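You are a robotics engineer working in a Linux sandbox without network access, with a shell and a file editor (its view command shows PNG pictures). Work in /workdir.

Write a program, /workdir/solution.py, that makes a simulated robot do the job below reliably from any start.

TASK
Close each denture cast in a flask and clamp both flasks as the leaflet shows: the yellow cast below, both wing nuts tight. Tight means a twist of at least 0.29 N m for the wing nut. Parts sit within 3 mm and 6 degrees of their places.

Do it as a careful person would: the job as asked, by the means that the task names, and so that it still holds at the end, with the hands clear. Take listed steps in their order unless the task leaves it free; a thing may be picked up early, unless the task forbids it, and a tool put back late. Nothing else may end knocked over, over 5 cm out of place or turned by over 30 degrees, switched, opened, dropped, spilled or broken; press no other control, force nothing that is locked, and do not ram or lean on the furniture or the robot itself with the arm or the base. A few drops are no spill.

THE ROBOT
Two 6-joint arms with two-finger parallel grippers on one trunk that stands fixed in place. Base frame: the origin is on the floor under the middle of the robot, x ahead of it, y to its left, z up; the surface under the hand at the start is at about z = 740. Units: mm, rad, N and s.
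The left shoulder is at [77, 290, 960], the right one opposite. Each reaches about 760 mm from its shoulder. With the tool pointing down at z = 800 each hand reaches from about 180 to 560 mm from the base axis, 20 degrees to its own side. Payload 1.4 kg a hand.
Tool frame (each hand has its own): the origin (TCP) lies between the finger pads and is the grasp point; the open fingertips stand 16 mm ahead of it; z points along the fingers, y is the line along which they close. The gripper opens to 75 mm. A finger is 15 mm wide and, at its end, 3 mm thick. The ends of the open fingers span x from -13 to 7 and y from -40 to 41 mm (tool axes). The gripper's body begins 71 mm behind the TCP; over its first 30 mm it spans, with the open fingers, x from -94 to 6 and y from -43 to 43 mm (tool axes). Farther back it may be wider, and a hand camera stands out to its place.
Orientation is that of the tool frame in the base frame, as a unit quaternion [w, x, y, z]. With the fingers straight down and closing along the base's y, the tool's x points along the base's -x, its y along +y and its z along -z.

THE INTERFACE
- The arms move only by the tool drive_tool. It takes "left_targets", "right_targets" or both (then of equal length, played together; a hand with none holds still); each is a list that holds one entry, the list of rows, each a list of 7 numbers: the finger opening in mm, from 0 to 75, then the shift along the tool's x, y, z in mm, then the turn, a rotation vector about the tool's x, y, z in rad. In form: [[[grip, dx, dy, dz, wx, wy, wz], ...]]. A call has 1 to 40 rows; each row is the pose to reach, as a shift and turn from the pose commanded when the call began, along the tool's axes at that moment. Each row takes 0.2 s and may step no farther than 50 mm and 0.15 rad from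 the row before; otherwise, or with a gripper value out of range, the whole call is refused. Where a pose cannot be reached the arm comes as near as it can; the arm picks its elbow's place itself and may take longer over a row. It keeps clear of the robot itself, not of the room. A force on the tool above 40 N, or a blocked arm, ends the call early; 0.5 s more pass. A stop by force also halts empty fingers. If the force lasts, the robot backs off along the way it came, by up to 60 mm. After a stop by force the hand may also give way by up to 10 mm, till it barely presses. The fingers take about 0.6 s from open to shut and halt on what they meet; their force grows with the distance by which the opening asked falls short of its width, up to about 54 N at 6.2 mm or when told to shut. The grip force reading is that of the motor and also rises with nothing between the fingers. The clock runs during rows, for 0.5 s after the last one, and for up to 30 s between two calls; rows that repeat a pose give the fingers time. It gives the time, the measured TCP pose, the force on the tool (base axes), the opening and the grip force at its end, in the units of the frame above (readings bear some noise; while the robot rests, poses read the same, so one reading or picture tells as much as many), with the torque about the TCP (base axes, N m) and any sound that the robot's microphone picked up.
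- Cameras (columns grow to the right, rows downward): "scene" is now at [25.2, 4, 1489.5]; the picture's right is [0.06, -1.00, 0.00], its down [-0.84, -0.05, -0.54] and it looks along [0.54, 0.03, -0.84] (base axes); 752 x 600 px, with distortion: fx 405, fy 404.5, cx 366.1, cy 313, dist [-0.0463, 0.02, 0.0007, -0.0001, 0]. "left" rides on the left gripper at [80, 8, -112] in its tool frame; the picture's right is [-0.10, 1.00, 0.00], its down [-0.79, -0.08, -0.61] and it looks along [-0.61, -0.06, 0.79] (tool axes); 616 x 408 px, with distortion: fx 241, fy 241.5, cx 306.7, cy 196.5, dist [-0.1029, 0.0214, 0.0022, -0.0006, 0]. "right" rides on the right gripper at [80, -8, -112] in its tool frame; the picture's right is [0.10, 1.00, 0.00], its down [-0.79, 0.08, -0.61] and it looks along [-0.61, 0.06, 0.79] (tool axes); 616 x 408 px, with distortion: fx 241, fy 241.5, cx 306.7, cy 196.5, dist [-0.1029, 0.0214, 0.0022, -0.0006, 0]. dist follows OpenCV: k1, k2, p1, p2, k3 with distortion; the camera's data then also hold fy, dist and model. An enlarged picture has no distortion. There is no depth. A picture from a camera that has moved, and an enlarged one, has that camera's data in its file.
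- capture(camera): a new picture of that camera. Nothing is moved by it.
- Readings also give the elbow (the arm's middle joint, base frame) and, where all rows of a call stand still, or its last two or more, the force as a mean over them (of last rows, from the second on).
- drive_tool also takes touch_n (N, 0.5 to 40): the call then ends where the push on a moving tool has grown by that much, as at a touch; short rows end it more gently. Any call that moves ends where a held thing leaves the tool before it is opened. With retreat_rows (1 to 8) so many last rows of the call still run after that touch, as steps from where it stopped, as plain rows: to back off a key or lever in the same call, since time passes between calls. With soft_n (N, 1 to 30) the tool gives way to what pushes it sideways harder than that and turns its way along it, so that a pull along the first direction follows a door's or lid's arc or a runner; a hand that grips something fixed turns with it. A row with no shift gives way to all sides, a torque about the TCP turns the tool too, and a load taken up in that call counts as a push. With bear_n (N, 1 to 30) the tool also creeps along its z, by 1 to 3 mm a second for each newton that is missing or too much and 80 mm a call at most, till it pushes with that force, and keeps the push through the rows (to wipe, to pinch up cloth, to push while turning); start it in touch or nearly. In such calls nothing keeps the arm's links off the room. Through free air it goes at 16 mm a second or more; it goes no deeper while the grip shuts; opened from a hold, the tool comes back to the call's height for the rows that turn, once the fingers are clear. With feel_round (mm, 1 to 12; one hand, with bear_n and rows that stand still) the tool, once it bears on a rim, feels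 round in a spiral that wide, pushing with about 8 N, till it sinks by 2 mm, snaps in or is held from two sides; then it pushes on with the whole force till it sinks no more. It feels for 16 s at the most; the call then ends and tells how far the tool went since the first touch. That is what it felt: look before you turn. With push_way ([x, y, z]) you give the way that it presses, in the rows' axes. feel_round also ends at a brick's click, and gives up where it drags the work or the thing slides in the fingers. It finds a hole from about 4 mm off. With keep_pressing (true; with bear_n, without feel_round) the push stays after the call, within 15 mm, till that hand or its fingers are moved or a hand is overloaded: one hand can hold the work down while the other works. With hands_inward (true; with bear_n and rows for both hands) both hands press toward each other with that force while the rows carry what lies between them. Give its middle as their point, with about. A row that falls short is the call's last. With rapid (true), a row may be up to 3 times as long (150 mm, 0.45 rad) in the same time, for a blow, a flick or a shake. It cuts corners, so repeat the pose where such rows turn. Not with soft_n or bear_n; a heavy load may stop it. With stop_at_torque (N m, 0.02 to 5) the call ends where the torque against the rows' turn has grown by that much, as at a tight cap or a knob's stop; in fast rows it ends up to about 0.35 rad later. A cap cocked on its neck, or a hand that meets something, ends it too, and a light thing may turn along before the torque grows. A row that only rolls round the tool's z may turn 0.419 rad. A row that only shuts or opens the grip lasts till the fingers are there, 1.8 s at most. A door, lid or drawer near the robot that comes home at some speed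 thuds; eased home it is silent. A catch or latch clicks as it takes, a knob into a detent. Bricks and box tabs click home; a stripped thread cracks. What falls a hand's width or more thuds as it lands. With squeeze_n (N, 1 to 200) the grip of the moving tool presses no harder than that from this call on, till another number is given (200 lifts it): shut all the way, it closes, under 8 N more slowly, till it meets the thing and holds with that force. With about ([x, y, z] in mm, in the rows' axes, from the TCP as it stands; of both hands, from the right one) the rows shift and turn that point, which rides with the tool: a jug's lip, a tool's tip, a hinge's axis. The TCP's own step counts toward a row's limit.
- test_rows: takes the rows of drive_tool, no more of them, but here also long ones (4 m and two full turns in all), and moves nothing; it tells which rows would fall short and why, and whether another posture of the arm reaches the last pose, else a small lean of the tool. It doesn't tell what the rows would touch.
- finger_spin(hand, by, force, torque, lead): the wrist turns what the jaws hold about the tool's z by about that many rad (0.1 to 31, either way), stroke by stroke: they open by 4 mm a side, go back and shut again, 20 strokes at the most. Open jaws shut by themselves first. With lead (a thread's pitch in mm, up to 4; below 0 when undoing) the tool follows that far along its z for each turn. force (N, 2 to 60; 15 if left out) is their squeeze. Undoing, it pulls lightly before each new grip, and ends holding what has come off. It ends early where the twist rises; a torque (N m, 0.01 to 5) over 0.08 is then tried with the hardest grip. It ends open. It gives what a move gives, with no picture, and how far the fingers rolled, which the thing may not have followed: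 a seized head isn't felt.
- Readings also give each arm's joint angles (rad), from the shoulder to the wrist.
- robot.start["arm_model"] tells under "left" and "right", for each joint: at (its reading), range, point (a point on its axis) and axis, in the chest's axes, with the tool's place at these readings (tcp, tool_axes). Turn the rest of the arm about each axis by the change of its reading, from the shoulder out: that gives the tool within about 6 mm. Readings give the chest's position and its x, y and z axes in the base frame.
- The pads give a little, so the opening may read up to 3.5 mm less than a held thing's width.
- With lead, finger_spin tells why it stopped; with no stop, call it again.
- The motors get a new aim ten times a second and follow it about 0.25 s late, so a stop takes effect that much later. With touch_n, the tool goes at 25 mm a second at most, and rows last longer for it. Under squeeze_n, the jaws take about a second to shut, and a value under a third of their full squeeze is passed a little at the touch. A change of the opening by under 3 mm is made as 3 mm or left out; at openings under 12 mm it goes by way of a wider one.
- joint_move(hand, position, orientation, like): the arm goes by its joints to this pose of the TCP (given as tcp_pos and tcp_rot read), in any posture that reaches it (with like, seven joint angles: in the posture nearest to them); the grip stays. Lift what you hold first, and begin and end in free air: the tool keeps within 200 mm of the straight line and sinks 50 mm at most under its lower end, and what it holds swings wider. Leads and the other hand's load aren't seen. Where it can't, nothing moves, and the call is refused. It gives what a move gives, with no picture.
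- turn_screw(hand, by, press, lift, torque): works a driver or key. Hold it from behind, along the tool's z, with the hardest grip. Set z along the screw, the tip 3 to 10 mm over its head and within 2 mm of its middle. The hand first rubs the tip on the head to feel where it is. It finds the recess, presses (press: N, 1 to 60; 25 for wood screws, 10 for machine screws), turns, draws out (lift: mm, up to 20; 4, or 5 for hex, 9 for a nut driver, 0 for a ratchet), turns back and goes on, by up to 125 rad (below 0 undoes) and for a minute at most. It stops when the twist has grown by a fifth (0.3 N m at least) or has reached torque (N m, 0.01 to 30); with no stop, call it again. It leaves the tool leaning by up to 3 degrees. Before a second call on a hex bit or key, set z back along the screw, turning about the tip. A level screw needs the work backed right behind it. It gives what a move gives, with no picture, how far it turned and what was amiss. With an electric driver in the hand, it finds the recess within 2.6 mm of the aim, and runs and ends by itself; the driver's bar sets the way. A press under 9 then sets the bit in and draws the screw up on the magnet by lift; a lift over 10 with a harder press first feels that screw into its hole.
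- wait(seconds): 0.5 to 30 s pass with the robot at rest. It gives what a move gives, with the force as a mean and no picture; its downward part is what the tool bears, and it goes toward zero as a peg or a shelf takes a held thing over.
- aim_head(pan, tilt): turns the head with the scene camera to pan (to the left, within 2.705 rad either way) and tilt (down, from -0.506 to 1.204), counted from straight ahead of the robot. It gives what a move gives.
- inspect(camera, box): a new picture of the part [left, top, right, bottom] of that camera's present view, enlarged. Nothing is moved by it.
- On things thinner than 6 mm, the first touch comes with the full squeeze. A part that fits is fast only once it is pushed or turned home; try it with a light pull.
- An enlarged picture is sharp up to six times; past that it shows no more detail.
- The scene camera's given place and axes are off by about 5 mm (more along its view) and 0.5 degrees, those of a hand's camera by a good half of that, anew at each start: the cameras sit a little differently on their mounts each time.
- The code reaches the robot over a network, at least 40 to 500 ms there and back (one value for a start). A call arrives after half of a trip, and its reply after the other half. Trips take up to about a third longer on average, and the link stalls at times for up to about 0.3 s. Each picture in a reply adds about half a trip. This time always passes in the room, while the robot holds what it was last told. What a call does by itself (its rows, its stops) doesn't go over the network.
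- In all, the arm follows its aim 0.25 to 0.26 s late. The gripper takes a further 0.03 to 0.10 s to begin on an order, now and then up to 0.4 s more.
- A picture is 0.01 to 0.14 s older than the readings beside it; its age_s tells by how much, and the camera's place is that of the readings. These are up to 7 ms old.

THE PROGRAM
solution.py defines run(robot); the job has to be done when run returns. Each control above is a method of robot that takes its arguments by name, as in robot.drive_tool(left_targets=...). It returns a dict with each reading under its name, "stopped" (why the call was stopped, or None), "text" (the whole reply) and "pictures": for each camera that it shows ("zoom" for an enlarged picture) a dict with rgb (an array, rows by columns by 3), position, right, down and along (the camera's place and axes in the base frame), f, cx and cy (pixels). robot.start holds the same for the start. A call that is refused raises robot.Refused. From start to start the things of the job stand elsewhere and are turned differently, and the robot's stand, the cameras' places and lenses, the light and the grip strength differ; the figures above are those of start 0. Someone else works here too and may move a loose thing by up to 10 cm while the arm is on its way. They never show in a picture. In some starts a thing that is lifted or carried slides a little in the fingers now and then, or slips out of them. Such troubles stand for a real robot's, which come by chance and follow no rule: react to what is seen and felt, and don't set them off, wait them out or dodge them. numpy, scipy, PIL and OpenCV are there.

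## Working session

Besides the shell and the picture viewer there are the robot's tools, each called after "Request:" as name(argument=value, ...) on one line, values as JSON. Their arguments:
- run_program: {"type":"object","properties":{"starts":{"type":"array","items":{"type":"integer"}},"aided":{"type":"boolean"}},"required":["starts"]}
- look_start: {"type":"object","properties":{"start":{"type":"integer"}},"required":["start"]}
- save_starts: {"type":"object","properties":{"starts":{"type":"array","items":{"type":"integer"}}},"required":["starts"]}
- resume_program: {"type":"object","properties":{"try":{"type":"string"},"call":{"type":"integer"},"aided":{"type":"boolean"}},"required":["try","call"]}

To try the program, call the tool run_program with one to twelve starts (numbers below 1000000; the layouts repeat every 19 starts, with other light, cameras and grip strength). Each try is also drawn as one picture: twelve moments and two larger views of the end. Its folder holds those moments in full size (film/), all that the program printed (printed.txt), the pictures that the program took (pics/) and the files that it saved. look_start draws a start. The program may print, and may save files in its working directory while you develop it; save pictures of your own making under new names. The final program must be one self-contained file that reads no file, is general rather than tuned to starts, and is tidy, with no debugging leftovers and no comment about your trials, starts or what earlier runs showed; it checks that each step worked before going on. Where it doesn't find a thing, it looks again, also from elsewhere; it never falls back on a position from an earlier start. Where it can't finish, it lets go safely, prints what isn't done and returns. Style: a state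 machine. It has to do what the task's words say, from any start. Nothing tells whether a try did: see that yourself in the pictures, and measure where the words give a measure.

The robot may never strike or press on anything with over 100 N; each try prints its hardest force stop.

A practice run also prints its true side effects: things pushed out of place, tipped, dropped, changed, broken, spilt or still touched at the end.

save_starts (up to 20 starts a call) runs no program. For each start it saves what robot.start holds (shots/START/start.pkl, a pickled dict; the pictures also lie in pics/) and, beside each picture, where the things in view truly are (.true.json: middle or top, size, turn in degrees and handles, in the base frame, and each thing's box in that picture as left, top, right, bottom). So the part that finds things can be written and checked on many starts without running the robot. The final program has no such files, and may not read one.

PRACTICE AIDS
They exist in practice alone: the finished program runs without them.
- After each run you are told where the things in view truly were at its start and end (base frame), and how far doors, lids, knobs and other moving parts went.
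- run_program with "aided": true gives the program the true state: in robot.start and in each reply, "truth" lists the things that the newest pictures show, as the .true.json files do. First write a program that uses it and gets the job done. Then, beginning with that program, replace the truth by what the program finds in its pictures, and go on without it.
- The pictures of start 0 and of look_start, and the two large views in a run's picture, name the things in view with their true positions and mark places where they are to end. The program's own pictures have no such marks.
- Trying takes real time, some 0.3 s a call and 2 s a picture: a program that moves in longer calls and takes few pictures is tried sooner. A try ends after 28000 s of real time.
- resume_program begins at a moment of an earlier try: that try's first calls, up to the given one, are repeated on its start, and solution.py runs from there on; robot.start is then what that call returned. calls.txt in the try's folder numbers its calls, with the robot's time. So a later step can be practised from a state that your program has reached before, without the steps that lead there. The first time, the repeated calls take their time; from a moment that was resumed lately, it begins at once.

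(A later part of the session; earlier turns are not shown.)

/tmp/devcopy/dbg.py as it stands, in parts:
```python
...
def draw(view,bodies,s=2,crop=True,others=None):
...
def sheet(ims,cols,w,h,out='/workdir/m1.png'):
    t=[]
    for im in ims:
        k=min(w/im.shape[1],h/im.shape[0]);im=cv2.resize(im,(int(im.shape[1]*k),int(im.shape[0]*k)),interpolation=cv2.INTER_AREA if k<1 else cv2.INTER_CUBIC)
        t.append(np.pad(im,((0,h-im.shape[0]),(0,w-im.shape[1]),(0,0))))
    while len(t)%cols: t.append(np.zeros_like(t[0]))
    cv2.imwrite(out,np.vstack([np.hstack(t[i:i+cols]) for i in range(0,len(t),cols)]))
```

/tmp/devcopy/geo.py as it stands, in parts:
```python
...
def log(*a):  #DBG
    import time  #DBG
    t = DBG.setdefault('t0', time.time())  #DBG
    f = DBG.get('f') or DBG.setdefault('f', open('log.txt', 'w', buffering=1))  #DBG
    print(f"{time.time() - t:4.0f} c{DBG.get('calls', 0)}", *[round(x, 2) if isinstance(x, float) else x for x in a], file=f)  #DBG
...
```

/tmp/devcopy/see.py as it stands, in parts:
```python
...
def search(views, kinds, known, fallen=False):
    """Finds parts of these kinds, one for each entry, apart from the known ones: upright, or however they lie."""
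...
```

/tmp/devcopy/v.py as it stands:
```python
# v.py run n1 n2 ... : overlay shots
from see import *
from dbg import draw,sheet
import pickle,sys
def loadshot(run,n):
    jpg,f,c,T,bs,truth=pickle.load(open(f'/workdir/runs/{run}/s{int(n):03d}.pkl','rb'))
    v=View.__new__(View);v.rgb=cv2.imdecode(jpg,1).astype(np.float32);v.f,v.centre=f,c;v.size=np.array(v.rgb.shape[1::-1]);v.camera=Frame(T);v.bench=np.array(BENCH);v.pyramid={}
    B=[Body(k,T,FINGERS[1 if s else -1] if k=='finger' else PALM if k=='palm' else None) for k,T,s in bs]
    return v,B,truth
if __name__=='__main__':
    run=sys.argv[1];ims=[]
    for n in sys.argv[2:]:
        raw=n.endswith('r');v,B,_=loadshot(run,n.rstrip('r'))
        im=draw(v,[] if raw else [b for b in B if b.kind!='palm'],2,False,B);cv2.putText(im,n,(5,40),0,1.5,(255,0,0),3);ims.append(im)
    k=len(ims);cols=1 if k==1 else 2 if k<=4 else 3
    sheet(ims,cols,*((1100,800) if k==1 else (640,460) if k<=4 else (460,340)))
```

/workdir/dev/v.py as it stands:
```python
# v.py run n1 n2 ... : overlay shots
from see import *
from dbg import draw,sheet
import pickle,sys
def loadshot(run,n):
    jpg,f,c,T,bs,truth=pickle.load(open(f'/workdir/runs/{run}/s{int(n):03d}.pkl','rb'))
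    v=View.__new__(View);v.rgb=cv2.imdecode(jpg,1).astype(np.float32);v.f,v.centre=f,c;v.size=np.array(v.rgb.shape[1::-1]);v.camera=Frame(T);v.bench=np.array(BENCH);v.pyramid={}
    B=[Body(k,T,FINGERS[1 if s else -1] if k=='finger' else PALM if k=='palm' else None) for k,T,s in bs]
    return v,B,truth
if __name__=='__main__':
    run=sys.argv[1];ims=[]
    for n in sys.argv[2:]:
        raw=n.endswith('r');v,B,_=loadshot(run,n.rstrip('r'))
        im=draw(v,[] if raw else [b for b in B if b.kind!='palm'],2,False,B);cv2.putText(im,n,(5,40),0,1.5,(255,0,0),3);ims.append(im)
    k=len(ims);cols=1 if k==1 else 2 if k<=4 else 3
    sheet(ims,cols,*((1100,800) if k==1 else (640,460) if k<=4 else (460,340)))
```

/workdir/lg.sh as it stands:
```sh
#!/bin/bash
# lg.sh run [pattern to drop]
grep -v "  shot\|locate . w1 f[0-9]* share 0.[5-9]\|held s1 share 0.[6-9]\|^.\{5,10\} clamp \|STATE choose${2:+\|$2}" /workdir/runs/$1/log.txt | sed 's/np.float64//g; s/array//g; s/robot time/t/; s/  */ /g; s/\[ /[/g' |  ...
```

```bash
cd /workdir; ./lg.sh 046_start94 '  f [lr]\|line up\|STATE' | cut -c1-200 | head -70
```

```text
 8 c472 judge s2 share 0.69 seen 326 [3.8 2.9 0.0 -0.0 0.0 0.5]
 8 c472 upper flask [4.8 2.4 72.8 -0.0 0.0 0.2] [3.8 2.9 0.0 -0.0 0.0 0.5]
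 8 c472 survey missing []
 16 c474 judge s2 share 0.86 seen 182 [0.0 -0.2 -0.3 -0.1 0.1 0.1]
 26 c481 at grasp [-1.1 -0.2 -0.6 -0.3 -0.3 -0.2]
 29 c482 gripped ring 4.8 of 3.9 force 56.8
 67 c493 judge s2 share 0.74 seen 197 [0.1 -0.1 0.2 0.1 -0.5 0.7]
 76 c499 at grasp [-1.2 -0.6 -0.1 0.2 -0.1 0.4]
 78 c500 gripped blue cast 60.5 of 61 force 23.1
 107 c510 MOVE ('bottom', 'left', (0.5), 'p', 0, ([351.0, -22.0]), True)
 112 c512 judge s2 share 0.90 seen 293 [-0.1 -0.4 -0.6 -0.4 0.3 0.3]
 119 c517 at grasp [0.6 -0.1 0.5 -0.2 -0.3 0.2]
 121 c518 gripped bottom 9.5 of 7.1 force 57.2
 158 c534 lowered [-2.0 2.2 -3.4 0.8 0.6 0.1] [-1.7 0.8 -5.3]
 160 c535 seen [-1.6 0.8 -3.0 -1.1 0.3 0.6] None
 170 c540 lowered [0.3 -0.4 0.3 -1.3 0.3 0.1] [-1.4 0.6 -5.5]
 171 c541 seen [0.2 0.8 0.1 0.2 0.2 -0.3] None
 178 c545 judge s1.2 share 0.80 seen 220 [0.0 -0.2 -1.2 0.5 0.1 -0.1]
 178 c545 SITS bottom [0.2 1.0 1.3 -0.3 0.1 -0.2] [344.7 -23.4 811.5] None
 180 c546 MOVE ('blue cast', 'left', (2.7), 'p', 0, ([481.0, 161.0]), True)
 191 c553 at grasp [0.9 0.4 0.8 0.1 0.2 0.0]
 193 c554 gripped blue cast 60.5 of 61 force 21.9
 238 c567 lowered [0.3 -2.2 0.6 -1.7 -1.2 -0.2] [-3.0 2.8 3.1]
 240 c568 seen [-0.0 -1.0 -0.2 -1.7 -0.0 -0.2] None
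 247 c572 judge s1.2 share 0.75 seen 142 [-0.1 -0.5 0.2 -0.2 -0.2 0.1]
 247 c572 SITS blue cast [0.1 -0.5 -0.4 -1.5 0.2 -0.3] [344.6 -23.0 819.2] None
 250 c573 MOVE ('ring', 'left', (0.8), 'p', 0, ([361.0, 192.0]), True)
 262 c578 at grasp [0.3 0.9 0.7 0.3 0.2 -0.4]
 263 c579 gripped ring 6.4 of 3.9 force 57.1
 308 c590 lowered [0.2 -0.4 0.4 -0.9 -0.6 0.1] [-3.9 2.7 -0.3]
 310 c591 seen [0.2 -0.1 0.1 -0.7 -0.4 0.1] None
 321 c595 judge s1.2 share 0.81 seen 162 [0.2 0.3 -0.1 -0.6 -0.4 -0.2]
 321 c595 SITS ring [0.1 -0.5 0.2 -0.2 0.0 0.2] [344.6 -23.0 834.5] None
 323 c596 MOVE ('lid', 'right', (0.2), 'p', 0, ([449.0, -201.0]), True)
 339 c604 at grasp [0.4 0.2 -0.1 -0.0 0.1 0.0]
 340 c605 gripped lid 13.9 of 14 force 56.8
 381 c618 lowered [1.2 0.2 -0.8 1.7 -1.3 0.1] [-4.3 -3.3 1.6]
 383 c619 locate r w1 f599 share 0.43 seen 194 [0.1 -0.0 0.1 0.0 -0.0 -0.0]
 383 c619 seen [1.0 0.2 -0.9 1.8 -1.1 0.1] None
 391 c623 locate r w1 f654 share 0.47 seen 237 [0.4 -0.3 0.2 0.0 -0.0 -0.0]
 392 c623 judge s1.2 share 0.87 seen 161 [0.3 0.3 -0.6 1.5 -0.7 -0.0]
 392 c623 SITS lid [0.6 -0.1 -0.3 0.2 -0.4 0.1] [344.0 -22.9 861.7] None
 402 c628 judge s2 share 0.72 seen 256 [-0.5 -0.1 0.0 -0.0 -0.0 -0.1]
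 402 c628 upper flask [-0.7 -1.1 72.8 -0.0 -0.0 0.1] [-0.5 -0.1 0.0 -0.0 -0.0 -0.1]
 403 c628 survey missing []
the upper flask has been pushed aside
```

```bash
cd /workdir; for r in runs/041_*; do echo $r $(grep wound $r/log.txt | awk '{print $6"/"$8}' | tail -4) $(grep -c TROUBLE $r/log.txt); done; for s in 95 103; do echo == $s; ./lg.sh 041_start$s '  f [lr]\|locate\|STATE' | sed -n "/SITS plate/,/SITS yoke/p" | cut -c1-150 | grep -v "line up" | head -75; done
```

```text
runs/041_start100 0.12/0.35 0.51/-0.07 0.54/0.46 1.17/-0.11 1
runs/041_start103 0.1/0.61 0.88/0.13 0.54/-0.24 1.22/0.27 7
runs/041_start107 0.18/-0.29 1.4/-0.17 0.58/-0.55 1.51/-0.23 1
runs/041_start89 0.08/0.53 0.91/0.01 0.51/0.38 0.55/0.23 1
runs/041_start90 0.14/0.03 0.51/-0.28 0.5/-0.26 1.04/-0.53 0
runs/041_start91 0.03/0.07 0.53/0.02 0.5/-0.48 0.52/0.34 1
runs/041_start92 0.13/0.07 0.5/-0.16 0.57/0.44 0.66/1.49 1
runs/041_start93 0.07/0.38 0.58/-0.29 0.58/0.33 0.54/-0.24 1
runs/041_start94 31
runs/041_start95 0.08/0.08 0.53/-0.33 0.6/-0.16 0.5/0.01 6
runs/041_start96 0.13/0.36 0.93/-0.07 0.52/0.25 1.31/0.1 2
runs/041_start99 0.15/0.01 0.6/-0.28 0.56/0.75 0.73/-0.16 1
== 95
1260 c391 SITS plate [1.0 -0.1 0.1 0.6 -0.1 0.2] [341.4 -8.9 871.8] None
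1262 c391 MOVE ('spring', 'left', (5.7), 'p', 38, ([653.0, 147.0]), ([480.0, 190.0]))
1275 c397 at grasp [-1.2 0.2 -0.3 0.2 0.0 -0.1]
1277 c398 gripped spring 19.9 of 20.6 force 26.2
1281 c400 held s1 share 0.55 seen 54 [-0.6 -0.1 0.0 0.2 1.8 -0.0]
1311 c407 MOVE ('spring', 'left', (1.8), 'p', 0, ([486.0, 189.0]), True)
1326 c414 at grasp [0.7 0.2 1.0 -0.3 0.5 0.1]
1328 c415 gripped spring 19.6 of 20.6 force 26.1
1332 c417 held s1 share 0.55 seen 52 [-1.1 0.0 0.1 0.8 1.1 -0.0]
1390 c430 sink 44.21 29.88 [-2.6 -3.0 14.3 0.2 0.7 1.9] [2.5 -1.7 2.0]
1397 c431 sink 14.33 16.27 [-3.1 -3.7 -1.9 0.0 -0.3 2.0] [1.3 -0.7 6.8]
1397 c431 lowered [3.1 3.7 1.9 -0.0 0.3 0.0] [1.3 -0.7 6.8]
1399 c432 held s1 share 0.42 seen 42 [0.7 0.5 -0.7 0.1 0.1 0.0]
1399 c432 seen [1.0 0.8 2.7 -0.3 0.4 0.0] None
1411 c436 judge s1.2 share 0.55 seen 49 [-0.4 0.2 0.5 0.5 -0.6 -0.0]
1411 c436 SITS spring [1.4 0.6 2.2 -0.7 0.9 0.0] [336.2 58.2 879.5] None
1415 c436 MOVE ('spring', 'left', (6.3), 'p', 44, ([657.0, 76.0]), ([480.0, -140.0]))
1431 c443 at grasp [0.8 0.4 1.0 -0.1 -0.0 0.2]
1433 c444 gripped spring 19.6 of 20.6 force 21.1
1437 c446 held s1 share 0.38 seen 66 [2.9 -0.6 0.8 -1.1 -3.7 0.1]
1437 c446 held s2.5 share 0.58 seen 57 [5.6 -1.1 -1.0 0.4 1.6 0.3]
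1471 c455 MOVE ('spring', 'right', (1.9), 'p', 10, ([480.0, -135.0]), True)
1500 c468 at grasp [0.5 -0.5 0.4 -0.9 0.9 0.0]
1502 c469 gripped spring 19.0 of 20.6 force 21.5
1507 c471 held s1 share 0.46 seen 71 [0.6 0.0 0.0 0.8 -0.6 -0.0]
1541 c475 held s1 share 0.46 seen 70 [0.3 0.2 -0.1 0.9 -0.4 -0.1]
1546 c477 held s1 share 0.50 seen 69 [0.4 0.2 -0.3 1.4 -0.5 -0.0]
1551 c479 held s1 share 0.53 seen 69 [-0.4 -0.1 0.4 0.0 0.2 -0.1]
1556 c481 held s1 share 0.54 seen 70 [0.1 0.1 -0.1 0.8 -0.3 0.0]
1560 c483 held s1 share 0.53 seen 69 [-0.1 -0.0 0.2 0.1 -0.1 0.0]
1565 c485 held s1 share 0.57 seen 70 [-0.1 -0.0 0.1 0.2 0.3 0.0]
1570 c487 held s1 share 0.55 seen 68 [0.0 0.1 -0.1 0.3 -0.1 0.0]
1575 c489 held s1 share 0.55 seen 68 [-0.1 -0.1 0.2 -0.2 -0.2 -0.0]
1592 c492 sink 52.8 6.11 [6.2 5.5 46.7 1.4 -1.6 0.4] [1.7 0.4 11.2]
1605 c493 sink 46.69 -0.09 [7.4 4.2 46.8 0.4 -0.3 -0.0] [-0.9 -0.1 2.5]
1617 c494 sink 46.78 0.11 [7.8 3.7 46.7 0.5 -0.2 -0.6] [-0.6 0.9 5.3]
1617 c494 lowered [-7.8 -3.7 -46.7 -0.5 0.2 0.0] [-0.6 0.9 5.3]
1619 c495 held s1 share 0.35 seen 65 [0.2 -1.0 1.2 -1.2 1.0 -0.1]
1619 c495 held s2.5 share 0.53 seen 59 [-3.0 -2.1 3.6 -1.2 3.9 -0.5]
1619 c495 seen [-3.7 -2.6 -50.7 0.6 -3.8 0.0] None
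1628 c497 held s1 share 0.48 seen 73 [-0.3 -0.1 0.3 -0.1 0.1 -0.0]
1633 c499 held s1 share 0.55 seen 60 [-0.0 -0.0 0.2 0.1 0.3 -0.0]
1637 c501 held s1 share 0.49 seen 61 [0.2 0.0 -0.1 0.4 -0.4 -0.0]
1642 c503 held s1 share 0.52 seen 61 [-0.2 0.0 0.2 -0.0 -0.0 -0.0]
1657 c505 sink 47.57 1.9 [1.4 1.4 45.7 0.6 -0.9 -1.9] [-0.2 0.6 17.1]
1669 c506 sink 45.67 -1.04 [2.2 0.2 46.7 0.6 -0.3 -2.1] [0.3 -0.2 5.1]
1681 c507 sink 46.71 -0.06 [2.1 0.4 46.8 0.8 0.1 -2.3] [-0.7 0.2 7.2]
1681 c507 lowered [-2.1 -0.4 -46.8 -0.8 -0.1 0.0] [-0.7 0.2 7.2]
1683 c508 held s1 share 0.51 seen 60 [0.0 0.1 0.2 0.1 -0.1 0.0]
1683 c508 seen [-0.9 -0.8 -47.4 -1.0 -0.0 0.0] None
1690 c510 held s1 share 0.53 seen 60 [-0.2 -0.0 0.2 -0.1 0.1 -0.0]
1695 c512 held s1 share 0.57 seen 58 [0.0 -0.0 0.1 0.0 -0.3 0.0]
1699 c514 held s1 share 0.53 seen 58 [0.0 -0.1 0.0 0.1 -0.1 -0.0]
1712 c516 sink 47.4 1.21 [1.2 0.7 46.2 0.5 -1.1 -3.2] [0.8 -0.3 18.5]
1724 c517 sink 46.19 -0.92 [1.9 -0.1 47.1 0.6 -0.6 -3.6] [1.4 1.4 5.8]
1736 c518 sink 47.11 -0.09 [1.9 -0.0 47.2 0.8 -0.1 -3.9] [-3.1 -1.4 2.6]
1736 c518 lowered [-1.9 0.0 -47.2 -0.8 0.1 0.0] [-3.1 -1.4 2.6]
1738 c519 held s1 share 0.54 seen 60 [-0.0 0.1 0.2 -0.1 0.2 -0.0]
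1738 c519 seen [-0.7 -0.7 -47.5 -0.7 -0.1 0.0] None
1745 c521 held s1 share 0.48 seen 60 [0.0 -0.0 0.0 -0.0 0.1 -0.0]
1749 c523 held s1 share 0.50 seen 61 [0.1 0.1 0.0 0.2 -0.1 -0.0]
1753 c525 held s1 share 0.50 seen 58 [-0.1 0.0 0.1 0.2 -0.4 -0.0]
1768 c527 sink 47.63 1.79 [0.7 0.9 45.8 0.6 -1.1 -5.3] [1.4 -0.5 16.4]
1780 c528 sink 45.84 -0.86 [1.6 -0.5 46.7 0.5 -0.7 -5.5] [-2.0 -0.5 2.0]
1793 c529 sink 46.7 -0.07 [1.6 -0.3 46.8 0.5 -0.1 -5.8] [-1.9 0.2 2.6]
1793 c529 lowered [-1.6 0.3 -46.8 -0.5 0.2 0.0] [-1.9 0.2 2.6]
1795 c530 held s1 share 0.53 seen 57 [0.2 0.0 0.0 0.4 -0.1 -0.0]
1795 c530 seen [-0.8 -0.5 -47.4 -1.0 0.3 0.0] None
1801 c531 TROUBLE Trouble('the spring does not go on')
1814 c534 held s1 share 0.53 seen 61 [-0.2 -0.0 0.1 -0.0 0.5 -0.0]
1818 c536 held s1 share 0.51 seen 61 [-0.1 0.0 0.1 0.0 0.2 -0.0]
1822 c538 held s1 share 0.50 seen 61 [0.1 -0.0 -0.2 0.3 0.2 -0.0]
1837 c540 sink 47.66 1.88 [0.8 0.6 45.8 0.7 -1.0 -0.6] [0.0 0.8 16.8]
1850 c541 sink 45.77 -1.13 [0.7 0.0 46.9 0.4 0.1 -0.9] [1.8 1.8 6.0]
1862 c542 sink 46.91 0.03 [1.1 -0.4 46.9 0.6 -0.1 -1.2] [-0.1 0.6 4.9]
== 103
1188 c387 SITS plate [1.0 0.0 0.1 -0.3 -0.1 1.6] [362.1 -0.5 871.8] None
1197 c387 MOVE ('spring', 'right', (1.8), 'p', 0, ([449.0, -172.0]), True)
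1211 c392 at grasp [0.5 -0.2 0.6 -0.2 0.0 -0.4]
1213 c393 gripped spring 20.2 of 20.6 force 25.4
1264 c405 sink 55.61 10.34 [0.3 2.6 45.3 0.5 -0.3 -2.0] [1.9 -1.2 13.0]
1271 c406 sink 45.27 6.14 [0.3 2.9 39.1 0.5 -0.4 -2.5] [0.9 -1.8 14.1]
1282 c407 sink 39.13 -1.0 [1.0 1.7 40.1 0.3 -0.6 -3.0] [0.1 0.8 2.9]
1294 c408 sink 40.13 0.04 [1.4 1.2 40.1 0.6 -0.3 -3.4] [0.0 -0.3 3.1]
1294 c408 lowered [-1.4 -1.2 -40.1 -0.6 0.3 -0.0] [0.0 -0.3 3.1]
1295 c409 held s1 share 0.16 seen 59 [-0.1 -0.3 -0.1 0.1 0.1 0.0]
1295 c409 held s2.5 share 0.42 seen 42 [2.2 -8.8 2.6 -4.3 -0.3 -0.2]
1295 c409 seen [-2.2 6.5 -42.9 3.6 0.6 0.0] None
1302 c411 held s1 share 0.51 seen 60 [0.4 -1.0 -0.3 -1.4 -0.3 0.0]
1305 c413 held s1 share 0.46 seen 53 [-0.2 -0.1 -0.4 0.2 0.2 -0.1]
1308 c415 held s1 share 0.50 seen 53 [0.1 -0.3 -0.3 -0.3 0.0 0.0]
1319 c417 sink 42.38 8.52 [-1.9 1.8 33.9 1.0 0.1 -4.5] [1.3 -0.7 12.6]
1330 c418 sink 33.87 -1.06 [-1.6 1.9 34.9 0.7 -0.4 -4.7] [-0.8 0.3 3.1]
1340 c419 sink 34.93 -0.03 [-1.7 2.1 35.0 0.5 -0.3 -4.8] [-1.0 -0.4 2.0]
1340 c419 lowered [1.7 -2.1 -35.0 -0.5 0.3 0.0] [-1.0 -0.4 2.0]
1342 c420 held s1 share 0.30 seen 53 [0.3 2.2 -1.4 -0.7 -0.0 0.2]
1343 c420 held s2.5 share 0.47 seen 58 [1.2 1.3 -1.7 -12.1 -3.8 -0.0]
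1343 c420 seen [0.9 -3.7 -33.6 11.6 4.0 -0.0] None
1349 c422 held s1 share 0.42 seen 63 [0.1 0.0 0.2 -0.2 -0.4 0.1]
1349 c422 held s2.5 share 0.39 seen 58 [-0.5 1.3 6.3 -5.2 -2.6 0.7]
1350 c422 held s5 share 0.48 seen 70 [-1.3 6.3 12.7 -2.7 -2.9 0.6]
1354 c424 held s1 share 0.41 seen 63 [0.5 0.2 0.2 -0.2 -0.2 -0.0]
1354 c424 held s2.5 share 0.42 seen 62 [-1.1 0.5 3.4 -3.0 -1.6 0.6]
1354 c424 held s5 share 0.40 seen 59 [-0.9 0.6 5.6 -4.3 -2.7 1.3]
1358 c426 held s1 share 0.42 seen 70 [-0.7 -0.2 0.0 0.8 -0.0 -0.0]
1361 c428 held s1 share 0.44 seen 69 [0.7 0.4 0.1 -0.6 -0.2 -0.0]
1364 c430 held s1 share 0.43 seen 69 [0.0 -0.1 -0.0 -0.1 0.0 -0.0]
1374 c432 sink 42.92 16.37 [-1.0 2.4 26.6 0.7 0.9 -2.7] [1.4 -2.5 8.4]
1381 c433 sink 26.55 20.71 [-1.3 2.3 5.8 0.2 0.5 -3.2] [0.1 -1.2 3.2]
1386 c434 sink 5.84 12.15 [-1.1 2.0 -6.3 -0.3 0.1 -3.5] [1.2 -0.4 2.0]
1386 c434 lowered [1.1 -2.0 6.3 0.3 -0.2 -0.0] [1.2 -0.4 2.0]
1388 c435 held s1 share 0.38 seen 33 [-0.4 -1.8 0.4 0.1 -0.1 -0.0]
1388 c435 held s2.5 share 0.46 seen 39 [-0.2 -7.0 2.7 0.1 -0.9 -0.2]
1388 c435 seen [1.1 5.2 2.9 0.2 0.8 -0.0] None
1396 c437 held s1 share 0.49 seen 74 [1.0 -0.8 0.2 -0.3 -0.2 0.2]
1400 c439 held s1 share 0.52 seen 70 [0.1 -0.0 -0.2 -0.5 0.3 0.1]
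1403 c441 held s1 share 0.53 seen 72 [0.0 -0.1 -0.2 0.1 0.4 0.0]
1412 c443 sink 40.76 10.8 [-1.1 3.9 30.0 2.0 0.3 -2.5] [0.7 -2.1 8.0]
1419 c444 sink 29.95 22.43 [-6.7 7.6 7.5 0.3 1.3 -2.4] [0.3 -0.3 1.9]
1425 c445 sink 7.52 12.39 [-7.7 8.7 -4.9 0.0 0.5 -2.7] [0.5 -1.6 4.9]
1425 c445 lowered [7.7 -8.7 4.9 -0.0 -0.5 -0.0] [0.5 -1.6 4.9]
1426 c446 held s1 share 0.24 seen 56 [-0.1 -2.2 0.9 0.3 -0.0 -0.3]
1426 c446 held s2.5 share 0.33 seen 37 [-2.9 -2.6 -1.1 2.7 -0.1 -1.4]
1426 c446 held s5 share 0.28 seen 41 [-3.2 -5.2 0.9 2.0 0.5 -2.1]
1426 c446 TROUBLE Trouble('the spring or its seat does not show')
1446 c450 held s1 share 0.35 seen 73 [-0.7 5.1 -1.1 3.5 0.4 0.1]
1446 c450 held s2.5 share 0.48 seen 66 [-2.2 5.1 -4.8 -0.3 -0.2 -0.2]
1450 c452 held s1 share 0.46 seen 66 [-0.1 0.1 -0.0 0.2 0.2 0.0]
1454 c454 held s1 share 0.47 seen 66 [0.0 0.2 -0.2 0.6 -0.0 0.0]
1463 c456 sink 42.27 19.37 [-2.8 1.2 22.9 -0.2 0.8 0.0] [0.7 -1.5 6.7]
1469 c457 sink 22.9 2.93 [-3.1 3.3 20.0 2.0 0.4 -0.7] [0.0 -4.1 12.8]
1480 c458 sink 19.97 -1.14 [-2.9 2.6 21.1 1.0 -0.1 -1.1] [-1.0 -1.5 5.3]
1491 c459 sink 21.11 -0.09 [-2.7 2.1 21.2 0.8 0.1 -1.3] [-0.5 0.1 3.0]
1491 c459 lowered [2.7 -2.1 -21.2 -0.8 -0.1 -0.0] [-0.5 0.1 3.0]
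1492 c460 held s1 share 0.43 seen 60 [0.1 -0.3 0.9 1.2 0.1 -0.0]
1492 c460 seen [2.5 -2.1 -22.5 -2.0 -0.1 -0.0] None
1500 c462 held s1 share 0.43 seen 71 [0.1 0.5 0.4 0.9 -0.2 0.0]
1504 c464 held s1 share 0.47 seen 65 [0.0 0.4 0.3 0.6 -0.3 0.0]
1507 c466 held s1 share 0.48 seen 64 [0.3 0.2 -0.0 0.5 -0.6 0.0]
1514 c468 sink 42.63 19.44 [-3.2 1.9 23.2 0.2 1.0 -0.5] [1.6 -1.2 8.0]
1523 c469 sink 23.19 6.32 [-3.9 4.0 16.9 1.7 0.3 -1.0] [1.7 -4.5 13.3]
1534 c470 sink 16.87 -0.89 [-3.5 3.4 17.8 0.8 -0.0 -1.4] [-0.9 -1.9 3.2]
1546 c471 sink 17.76 -0.02 [-3.5 3.4 17.8 0.7 0.1 -1.8] [-2.3 -1.6 3.7]
1546 c471 lowered [3.5 -3.4 -17.8 -0.7 -0.1 -0.0] [-2.3 -1.6 3.7]
1548 c472 held s1 share 0.41 seen 48 [1.3 -3.1 2.0 -0.7 -0.3 0.1]
1549 c472 held s2.5 share 0.49 seen 48 [1.4 1.1 7.0 4.2 -1.7 -0.2]
1549 c472 seen [1.9 -4.1 -25.2 -5.0 1.7 -0.0] None
1557 c474 held s1 share 0.41 seen 57 [0.1 0.2 0.7 -0.4 -0.6 -0.0]
1557 c474 held s2.5 share 0.47 seen 59 [0.5 0.6 2.4 -1.0 -2.0 0.1]
1562 c476 held s1 share 0.46 seen 59 [0.0 0.0 0.2 -0.1 -0.2 0.0]
1571 c478 sink 41.35 14.54 [-3.4 3.7 26.8 0.9 0.9 -1.6] [2.0 -0.1 9.7]
```

```bash
cd /workdir; grep "c508 .*shot\|c514 .*shot" runs/041_start95/log.txt; grep "c403 .*shot\|c409 .*shot\|c420 .*shot\|c460 .*shot" runs/041_start103/log.txt; for s in 95 103; do echo == $s; ./lg.sh 041_start$s '  f [lr]\|locate' | sed -n "/SITS plate/,/SITS yoke/p" | cut -c1-150 | grep  "MOVE\|TROUBLE\|SITS\|lowered\|gripped"; done; grep -n "spring" dev/parts.py; grep -n "POST" dev/parts.py
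```

```text
1683 c508   shot 257 at
1683 c508   shot 258 fit
1699 c514   shot 263 at
1699 c514   shot 264 fit
1253 c403   shot 192 at
1253 c403   shot 193 fit
1295 c409   shot 194 at
1295 c409   shot 195 fit
1342 c420   shot 202 at
1343 c420   shot 203 fit
1492 c460   shot 231 at
1492 c460   shot 232 fit
== 95
1260 c391 SITS plate [1.0 -0.1 0.1 0.6 -0.1 0.2] [341.4 -8.9 871.8] None
1262 c391 MOVE ('spring', 'left', (5.7), 'p', 38, ([653.0, 147.0]), ([480.0, 190.0]))
1277 c398 gripped spring 19.9 of 20.6 force 26.2
1311 c407 MOVE ('spring', 'left', (1.8), 'p', 0, ([486.0, 189.0]), True)
1328 c415 gripped spring 19.6 of 20.6 force 26.1
1397 c431 lowered [3.1 3.7 1.9 -0.0 0.3 0.0] [1.3 -0.7 6.8]
1411 c436 SITS spring [1.4 0.6 2.2 -0.7 0.9 0.0] [336.2 58.2 879.5] None
1415 c436 MOVE ('spring', 'left', (6.3), 'p', 44, ([657.0, 76.0]), ([480.0, -140.0]))
1433 c444 gripped spring 19.6 of 20.6 force 21.1
1471 c455 MOVE ('spring', 'right', (1.9), 'p', 10, ([480.0, -135.0]), True)
1502 c469 gripped spring 19.0 of 20.6 force 21.5
1617 c494 lowered [-7.8 -3.7 -46.7 -0.5 0.2 0.0] [-0.6 0.9 5.3]
1681 c507 lowered [-2.1 -0.4 -46.8 -0.8 -0.1 0.0] [-0.7 0.2 7.2]
1736 c518 lowered [-1.9 0.0 -47.2 -0.8 0.1 0.0] [-3.1 -1.4 2.6]
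1793 c529 lowered [-1.6 0.3 -46.8 -0.5 0.2 0.0] [-1.9 0.2 2.6]
1801 c531 TROUBLE Trouble('the spring does not go on')
1862 c542 lowered [-1.1 0.4 -46.9 -0.6 0.1 0.0] [-0.1 0.6 4.9]
1916 c551 lowered [-1.7 1.4 -47.0 -0.6 0.1 0.0] [0.1 1.2 4.0]
1976 c564 lowered [-1.3 1.0 -47.6 -1.0 -0.0 0.0] [0.0 1.0 4.0]
2044 c577 lowered [-0.9 1.6 -48.0 -0.6 0.2 -0.0] [1.9 1.9 6.0]
2053 c579 TROUBLE Trouble('the spring does not go on')
2122 c593 lowered [0.3 1.6 -48.0 -0.8 0.4 0.0] [-0.3 0.0 3.0]
2177 c602 lowered [0.7 1.1 -48.1 -0.9 0.5 0.0] [0.1 -0.2 3.0]
2240 c615 lowered [1.5 0.9 -47.6 -0.5 0.1 0.0] [0.2 -0.5 3.8]
2292 c622 lowered [1.3 1.3 -46.8 -0.6 0.4 -0.0] [-0.7 0.7 3.5]
2301 c624 TROUBLE Trouble('the spring does not go on')
2341 c637 MOVE ('spring', 'right', (1.8), 'p', 0, ([369.0, -172.0]), True)
2360 c647 gripped spring 19.9 of 20.6 force 26.8
2410 c658 lowered [1.6 -0.9 1.5 0.0 0.3 0.0] [2.1 1.7 11.7]
2425 c663 SITS spring [1.2 0.1 1.1 0.2 1.5 0.0] [346.3 -76.8 880.6] None
2425 c663 MOVE ('yoke', 'right', (1.8), 'p', 20, ([594.0, -385.0]), True)
2443 c674 gripped yoke 25.8 of 26 force 54.0
2521 c696 lowered [0.2 1.6 1.2 0.4 0.1 0.3] [2.7 0.8 9.2]
2540 c702 SITS yoke [0.9 0.4 -0.4 -0.2 -0.0 0.3] [341.5 -9.3 912.1] None
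== 103
1188 c387 SITS plate [1.0 0.0 0.1 -0.3 -0.1 1.6] [362.1 -0.5 871.8] None
1197 c387 MOVE ('spring', 'right', (1.8), 'p', 0, ([449.0, -172.0]), True)
1213 c393 gripped spring 20.2 of 20.6 force 25.4
1294 c408 lowered [-1.4 -1.2 -40.1 -0.6 0.3 -0.0] [0.0 -0.3 3.1]
1340 c419 lowered [1.7 -2.1 -35.0 -0.5 0.3 0.0] [-1.0 -0.4 2.0]
1386 c434 lowered [1.1 -2.0 6.3 0.3 -0.2 -0.0] [1.2 -0.4 2.0]
1425 c445 lowered [7.7 -8.7 4.9 -0.0 -0.5 -0.0] [0.5 -1.6 4.9]
1426 c446 TROUBLE Trouble('the spring or its seat does not show')
1491 c459 lowered [2.7 -2.1 -21.2 -0.8 -0.1 -0.0] [-0.5 0.1 3.0]
1546 c471 lowered [3.5 -3.4 -17.8 -0.7 -0.1 -0.0] [-2.3 -1.6 3.7]
1603 c481 lowered [2.8 -3.9 -23.6 -0.6 0.2 -0.0] [0.0 -0.1 2.7]
1660 c493 lowered [2.2 -4.4 -26.7 -0.6 0.3 -0.0] [-0.1 -2.0 3.5]
1668 c495 TROUBLE Trouble('the spring does not go on')
1724 c505 lowered [2.3 -4.6 -26.7 -0.4 0.2 -0.0] [-1.1 0.0 3.1]
1787 c523 lowered [2.9 -8.0 -31.4 -1.2 -0.1 -0.0] [0.1 -2.1 3.4]
1843 c535 lowered [2.9 -4.6 -32.3 -1.1 -0.0 -0.0] [-1.0 -2.0 1.8]
1906 c547 lowered [1.4 -5.7 -40.3 -1.3 0.1 -0.0] [-0.8 -1.4 1.6]
1915 c549 TROUBLE Trouble('the spring does not go on')
1959 c563 MOVE ('spring', 'right', (1.9), 'p', 0, ([419.0, -168.0]), True)
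1968 c566 TROUBLE Trouble('the spring has been moved')
1982 c571 MOVE ('spring', 'right', (1.9), 'p', 0, ([422.0, -166.0]), True)
2002 c582 gripped spring 0.0 of 20.6 force 40.9
2006 c586 TROUBLE Trouble('the spring is not well in the hand')
2020 c590 MOVE ('spring', 'right', (2.1), 'p', 10, ([431.0, -164.0]), True)
2030 c593 TROUBLE Trouble('the spring has been moved')
2044 c598 MOVE ('spring', 'right', (1.9), 'p', 0, ([434.0, -165.0]), True)
2060 c605 gripped spring 20.2 of 20.6 force 25.3
2151 c623 lowered [-2.1 1.5 -3.7 -0.3 0.3 0.0] [0.5 0.7 3.9]
2162 c628 SITS spring [1.1 0.0 -3.6 -0.6 0.2 0.0] [359.8 -67.3 885.3] None
2164 c628 MOVE ('spring', 'left', (6.3), 'p', 50, ([623.0, -18.0]), ([480.0, 130.0]))
2191 c639 gripped spring 20.2 of 20.6 force 20.3
2220 c649 MOVE ('spring', 'left', (1.9), 'p', 10, ([486.0, 128.0]), True)
2235 c656 gripped spring 19.9 of 20.6 force 25.3
2283 c669 lowered [1.9 1.0 0.7 -0.7 -0.1 -0.0] [3.1 0.4 9.1]
2294 c674 SITS spring [0.6 -0.3 -0.4 0.1 -0.2 0.0] [361.6 69.0 882.1] None
2294 c674 MOVE None
2325 c686 MOVE ('yoke', 'right', (0.9), 'p', 10, ([520.0, -199.0]), True)
2340 c694 gripped yoke 25.8 of 26 force 52.7
2450 c711 lowered [-0.1 -0.5 -3.9 -0.9 -0.1 1.1] [0.1 0.8 -0.2]
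2531 c733 lowered [-1.1 0.3 -6.4 -0.5 0.2 0.5] [2.0 1.5 2.1]
2591 c755 lowered [0.1 0.2 0.4 0.6 0.0 0.6] [2.2 2.0 9.1]
2615 c761 SITS yoke [0.9 -0.1 -0.5 0.3 0.3 0.6] [360.5 0.8 912.2] None
45:def spring_shape():
99:          'yoke': bar_shape(25.8, 11.6, 8.5, RED), 'spring': spring_shape(), 'nut': nut_shape(DULL_STEEL, (1, 2))}
6:POSTS = (-68.0, 68.0)
16:    for x in POSTS:
40:    for x in POSTS:
```

```bash
cd /workdir/dev; sed -n 6,60p parts.py; python - <<'E'
from v import *
ims=[]
for run,n in (('041_start95',258),('041_start95',264),('041_start103',193),('041_start103',195),('041_start103',203),('041_start103',232)):
    v,B,_=loadshot(run,n); im=draw(v,[b for b in B if b.kind=='spring'],2,False,B); cv2.putText(im,run[-3:]+' '+str(n),(5,40),0,1.5,(255,0,0),3); ims.append(im)
sheet(ims,3,500,420)
E
```

```text
POSTS = (-68.0, 68.0)


def flask(z, grow=0.0):
    return outline(FLASK, z, grow, 8.7)


def clamp_shape():
    shape = solid(Shape(), [outline(rectangle(85.8, 55.5), z, 0, 11.2) for z in (0, 13.4)], SLATE)
    shape.loft([flask(13.4, 6.2), flask(17.4, 6.2), flask(17.4, 3.6), flask(14.1, 0.9), flask(13.4, 0.9)], SLATE)
    for x in POSTS:
        solid(shape, [circle(4.85, 13.4, x), circle(4.85, 192.3, x), circle(4.1, 192.3, x), circle(4.1, 195.6, x)],
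              STEEL, mute=(3,))
    return shape.finish()


def bottom_shape():
    loops = [flask(0), flask(21.8), flask(21.8, -4.1), flask(26.7, -5.8), flask(26.7, -7.1), flask(12.5, -7.1)]
    return solid(Shape(), loops, [BRASS] * 6 + [PLASTER]).finish()


def ring_shape():
    return tube(Shape(), [flask(0), flask(31.8), flask(31.8, -3.75), flask(0, -3.75)], BRASS).finish()


def lid_shape():
    window = np.clip(flask(0)[:, :2], (-29, -16), (29, 16))
    shape = tube(Shape(), [flask(0, -4.6), flask(5.2, -3.9), flask(5.2), flask(10.5), level(window, 10.5),
                           level(window, 5.2)], BRASS)
    return solid(shape, [outline(rectangle(7, 16), z) for z in (5.2, 10.5)], BRASS).finish()


def bar_shape(width, height, rounding, colour):
    shape = solid(Shape(), [outline(rectangle(83, width / 2), z, 0, rounding) for z in (0, height)], colour)
    for x in POSTS:
        shape.loft([circle(r, height + 0.05, x) for r in (6.7, 5.7, 0)], [colour, tuple(0.35 * np.array(colour))])
    return shape.finish()


def spring_shape():
    loops = [circle(r, z) for r, z in ((8.6, 0), (10.1, 2), (10.1, 28), (8.6, 30), (8.1, 30), (6.6, 28), (6.6, 0))]
    colours = [GREEN] * 4 + [(48, 88, 58), (36, 70, 44), GREEN]
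    return tube(Shape(), loops, colours, smooth=(0, 1, 2, 3, 4, 6)).finish(1.5)


def nut_shape(top, smooth):
    """Bright steel: its top is light when seen from the side, and dark where it mirrors the hand."""
    shape = solid(Shape(), [circle(9.9, 0), circle(9.9, 12.25), circle(5.25, 12.25), circle(5.25, 0.5)],
                  [STEEL, STEEL, top, (110, 110, 110), (61, 61, 61)], smooth=smooth)
    x, z = np.array([(9.2, 1.3), (17.1, 5.6), (23.7, 17.2), (22.2, 22.7), (15.6, 22.2), (8.9, 11.5)]).T
    for sign in (1, -1):
        solid(shape, [np.column_stack([sign * x, np.full(6, sign * y), z]) for y in (1.95, -1.95)], [STEEL, top, STEEL],
              smooth=(1, 2))
    return shape.finish(1.5)
```

View /workdir/m1.png

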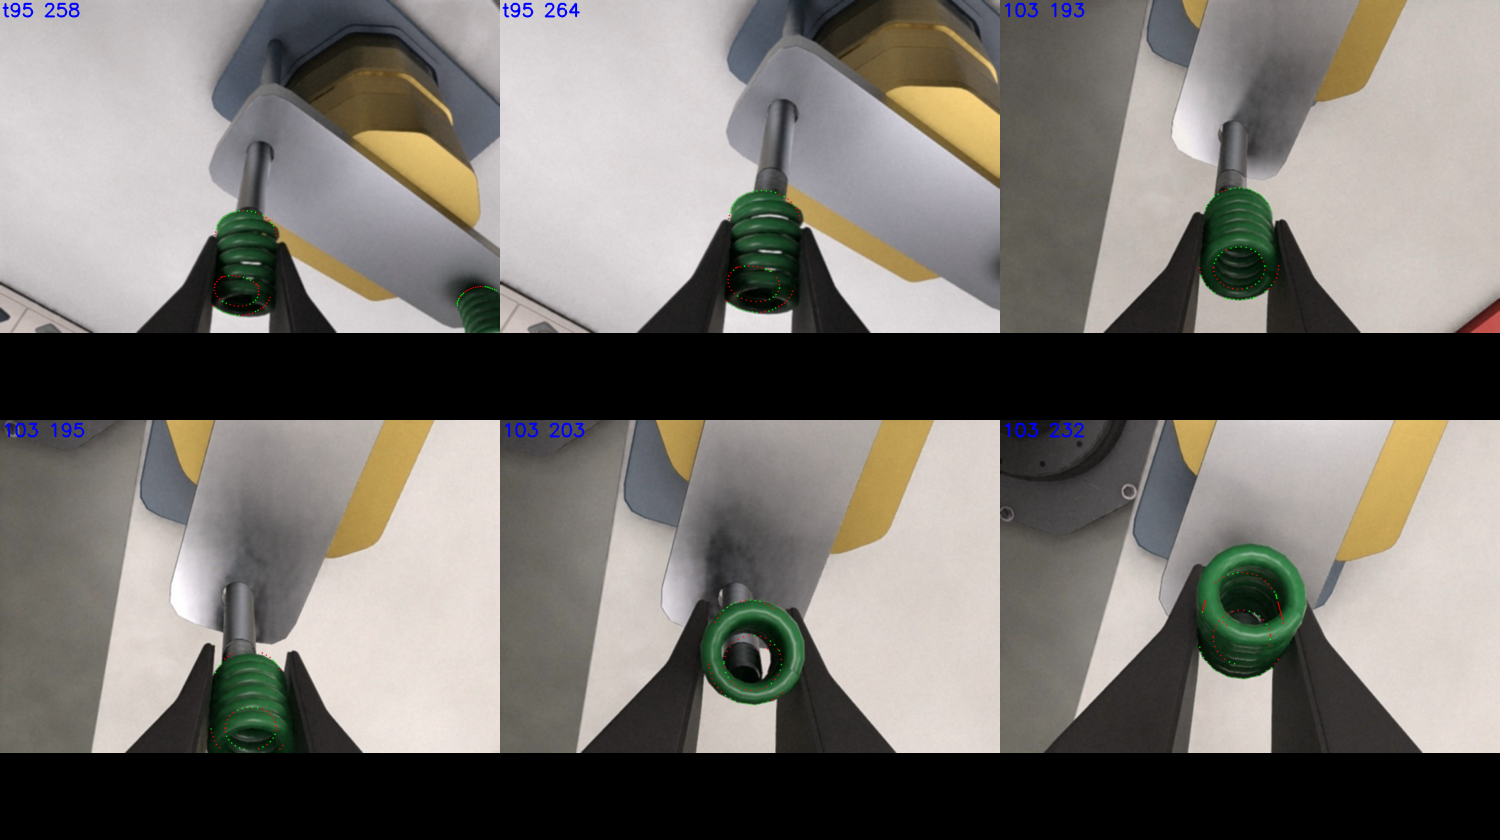

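```bash
cd /workdir; cat > st3.py <<'E'
import glob,re,sys,collections
import numpy as np
def nums(s): return [float(x) for x in re.findall(r'-?\d+\.\d+',s)]
res=collections.defaultdict(list)
for r in sorted(sum((glob.glob(f'/workdir/runs/{p}_*') for p in sys.argv[2:]),[])):
    kind=None;cur=None
    for l in open(r+'/log.txt'):
        m=re.search(r"MOVE \('([a-z ]+)', '(\w+)', np.float64\(([\d.]+)\), 'p', (-?\d+)",l)
        if m: kind=m[1]; cur=dict(run=r[-7:],arm=m[2],p=m[4],low=[],ups=0,c=l.split()[1],last=None); 
        if cur is None: continue
        if 'line up' in l and not cur['low']: cur['ups']+=1; cur['last']=nums(l.split('line up')[1])[:6]
        if 'lowered' in l:
            if not cur['low']: res[kind].append(cur)
            cur['low'].append(nums(l.split('lowered')[1])[:3])
for k,v in res.items():
    print(k,len(v),collections.Counter(min(len(c['low']),5) for c in v))
for c in res[sys.argv[1]]:
    if len(c['low'])>1 or c['ups']>6: print(c['run'],c['c'],c['arm'],c['p'],c['ups'],c['last'],len(c['low']),c['low'][:2])
E
python st3.py spring 039 040 041; grep "c47[4-9].*line up\|c48.*line up\|c49[01].*line up" runs/041_start95/log.txt;  grep "c39[6-9].*line up\|c40[0-4].*line up" runs/041_start103/log.txt
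```

```text
bottom 72 Counter({1: 71, 5: 1})
yellow cast 38 Counter({1: 27, 2: 5, 5: 3, 4: 2, 3: 1})
ring 70 Counter({1: 68, 2: 2})
lid 78 Counter({1: 68, 5: 8, 2: 1, 4: 1})
blue cast 35 Counter({1: 34, 2: 1})
plate 34 Counter({1: 29, 2: 5})
spring 70 Counter({1: 66, 2: 2, 5: 2})
yoke 34 Counter({1: 30, 3: 3, 2: 1})
nut 68 Counter({1: 68})
start85 c343 right 0 3 [0.1, 0.1, 0.5, 0.7, -2.7, 0.0] 2 [[-0.0, 1.3, -1.0], [0.1, -0.3, -1.1]]
tart100 c430 left 0 3 [-0.3, -0.3, 0.3, -3.0, -1.2, 0.0] 2 [[2.3, 2.4, 1.5], [1.4, 1.3, -2.2]]
tart103 c387 right 0 3 [-0.1, 0.1, -1.3, 2.6, -2.0, 0.0] 12 [[-1.4, -1.2, -40.1], [1.7, -2.1, -35.0]]
start95 c455 right 10 8 [1.1, 0.8, 0.6, -2.6, -0.3, 0.0] 12 [[-7.8, -3.7, -46.7], [-2.1, -0.4, -46.8]]
1541 c475 line up [ 3.4  1.4 -0.4 -0.1 -1.1  0.0] step [  0.0  11.2 -14.5   0.0   0.0  18.4]
1546 c477 line up [ 2.7  1.7  2.2 -1.4 -0.5 -0.0] step [  0.0   0.0 -12.6   0.0   0.0   5.2]
1551 c479 line up [ 2.9  2.3  1.8 -1.3 -0.8  0.0] step [  0.0   5.0 -15.0   0.0   0.0   0.0]
1556 c481 line up [ 2.8  2.1  1.8 -2.1 -0.5 -0.0] step [  0.0   4.4 -13.9   0.0   0.0   0.0]
1560 c483 line up [-2.2 -2.0 -2.8 -2.5 -0.0 -0.0] step [ 0.0  0.0 12.1  0.0  0.0  5.5]
1565 c485 line up [ 3.7  3.1  4.2 -2.3 -0.8  0.0] step [  0.0   0.0 -19.4   0.0   0.0  -3.8]
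1570 c487 line up [ 1.2  0.5  1.1 -2.8 -0.5  0.0] step [ 0.0  0.0 -5.3  0.0  0.0  7.1]
1575 c489 line up [ 1.1  0.8  0.6 -2.6 -0.3  0.0] step [ 0.0  0.0 -5.3  0.0  0.0  0.0]
1245 c399 line up [ 1.9  0.1 -9.8  1.5 -1.9  0.0] step [  0.0  26.8   0.0   0.0  -2.3 -33.4]
1249 c401 line up [ 0.3  0.5  3.6  2.2 -1.9  0.0] step [  0.0  -9.8   0.0   0.0   2.4 -10.2]
1253 c403 line up [-0.1  0.1 -1.3  2.6 -2.0  0.0] step [0.0 0.0 0.0 0.0 0.0 0.0]
```

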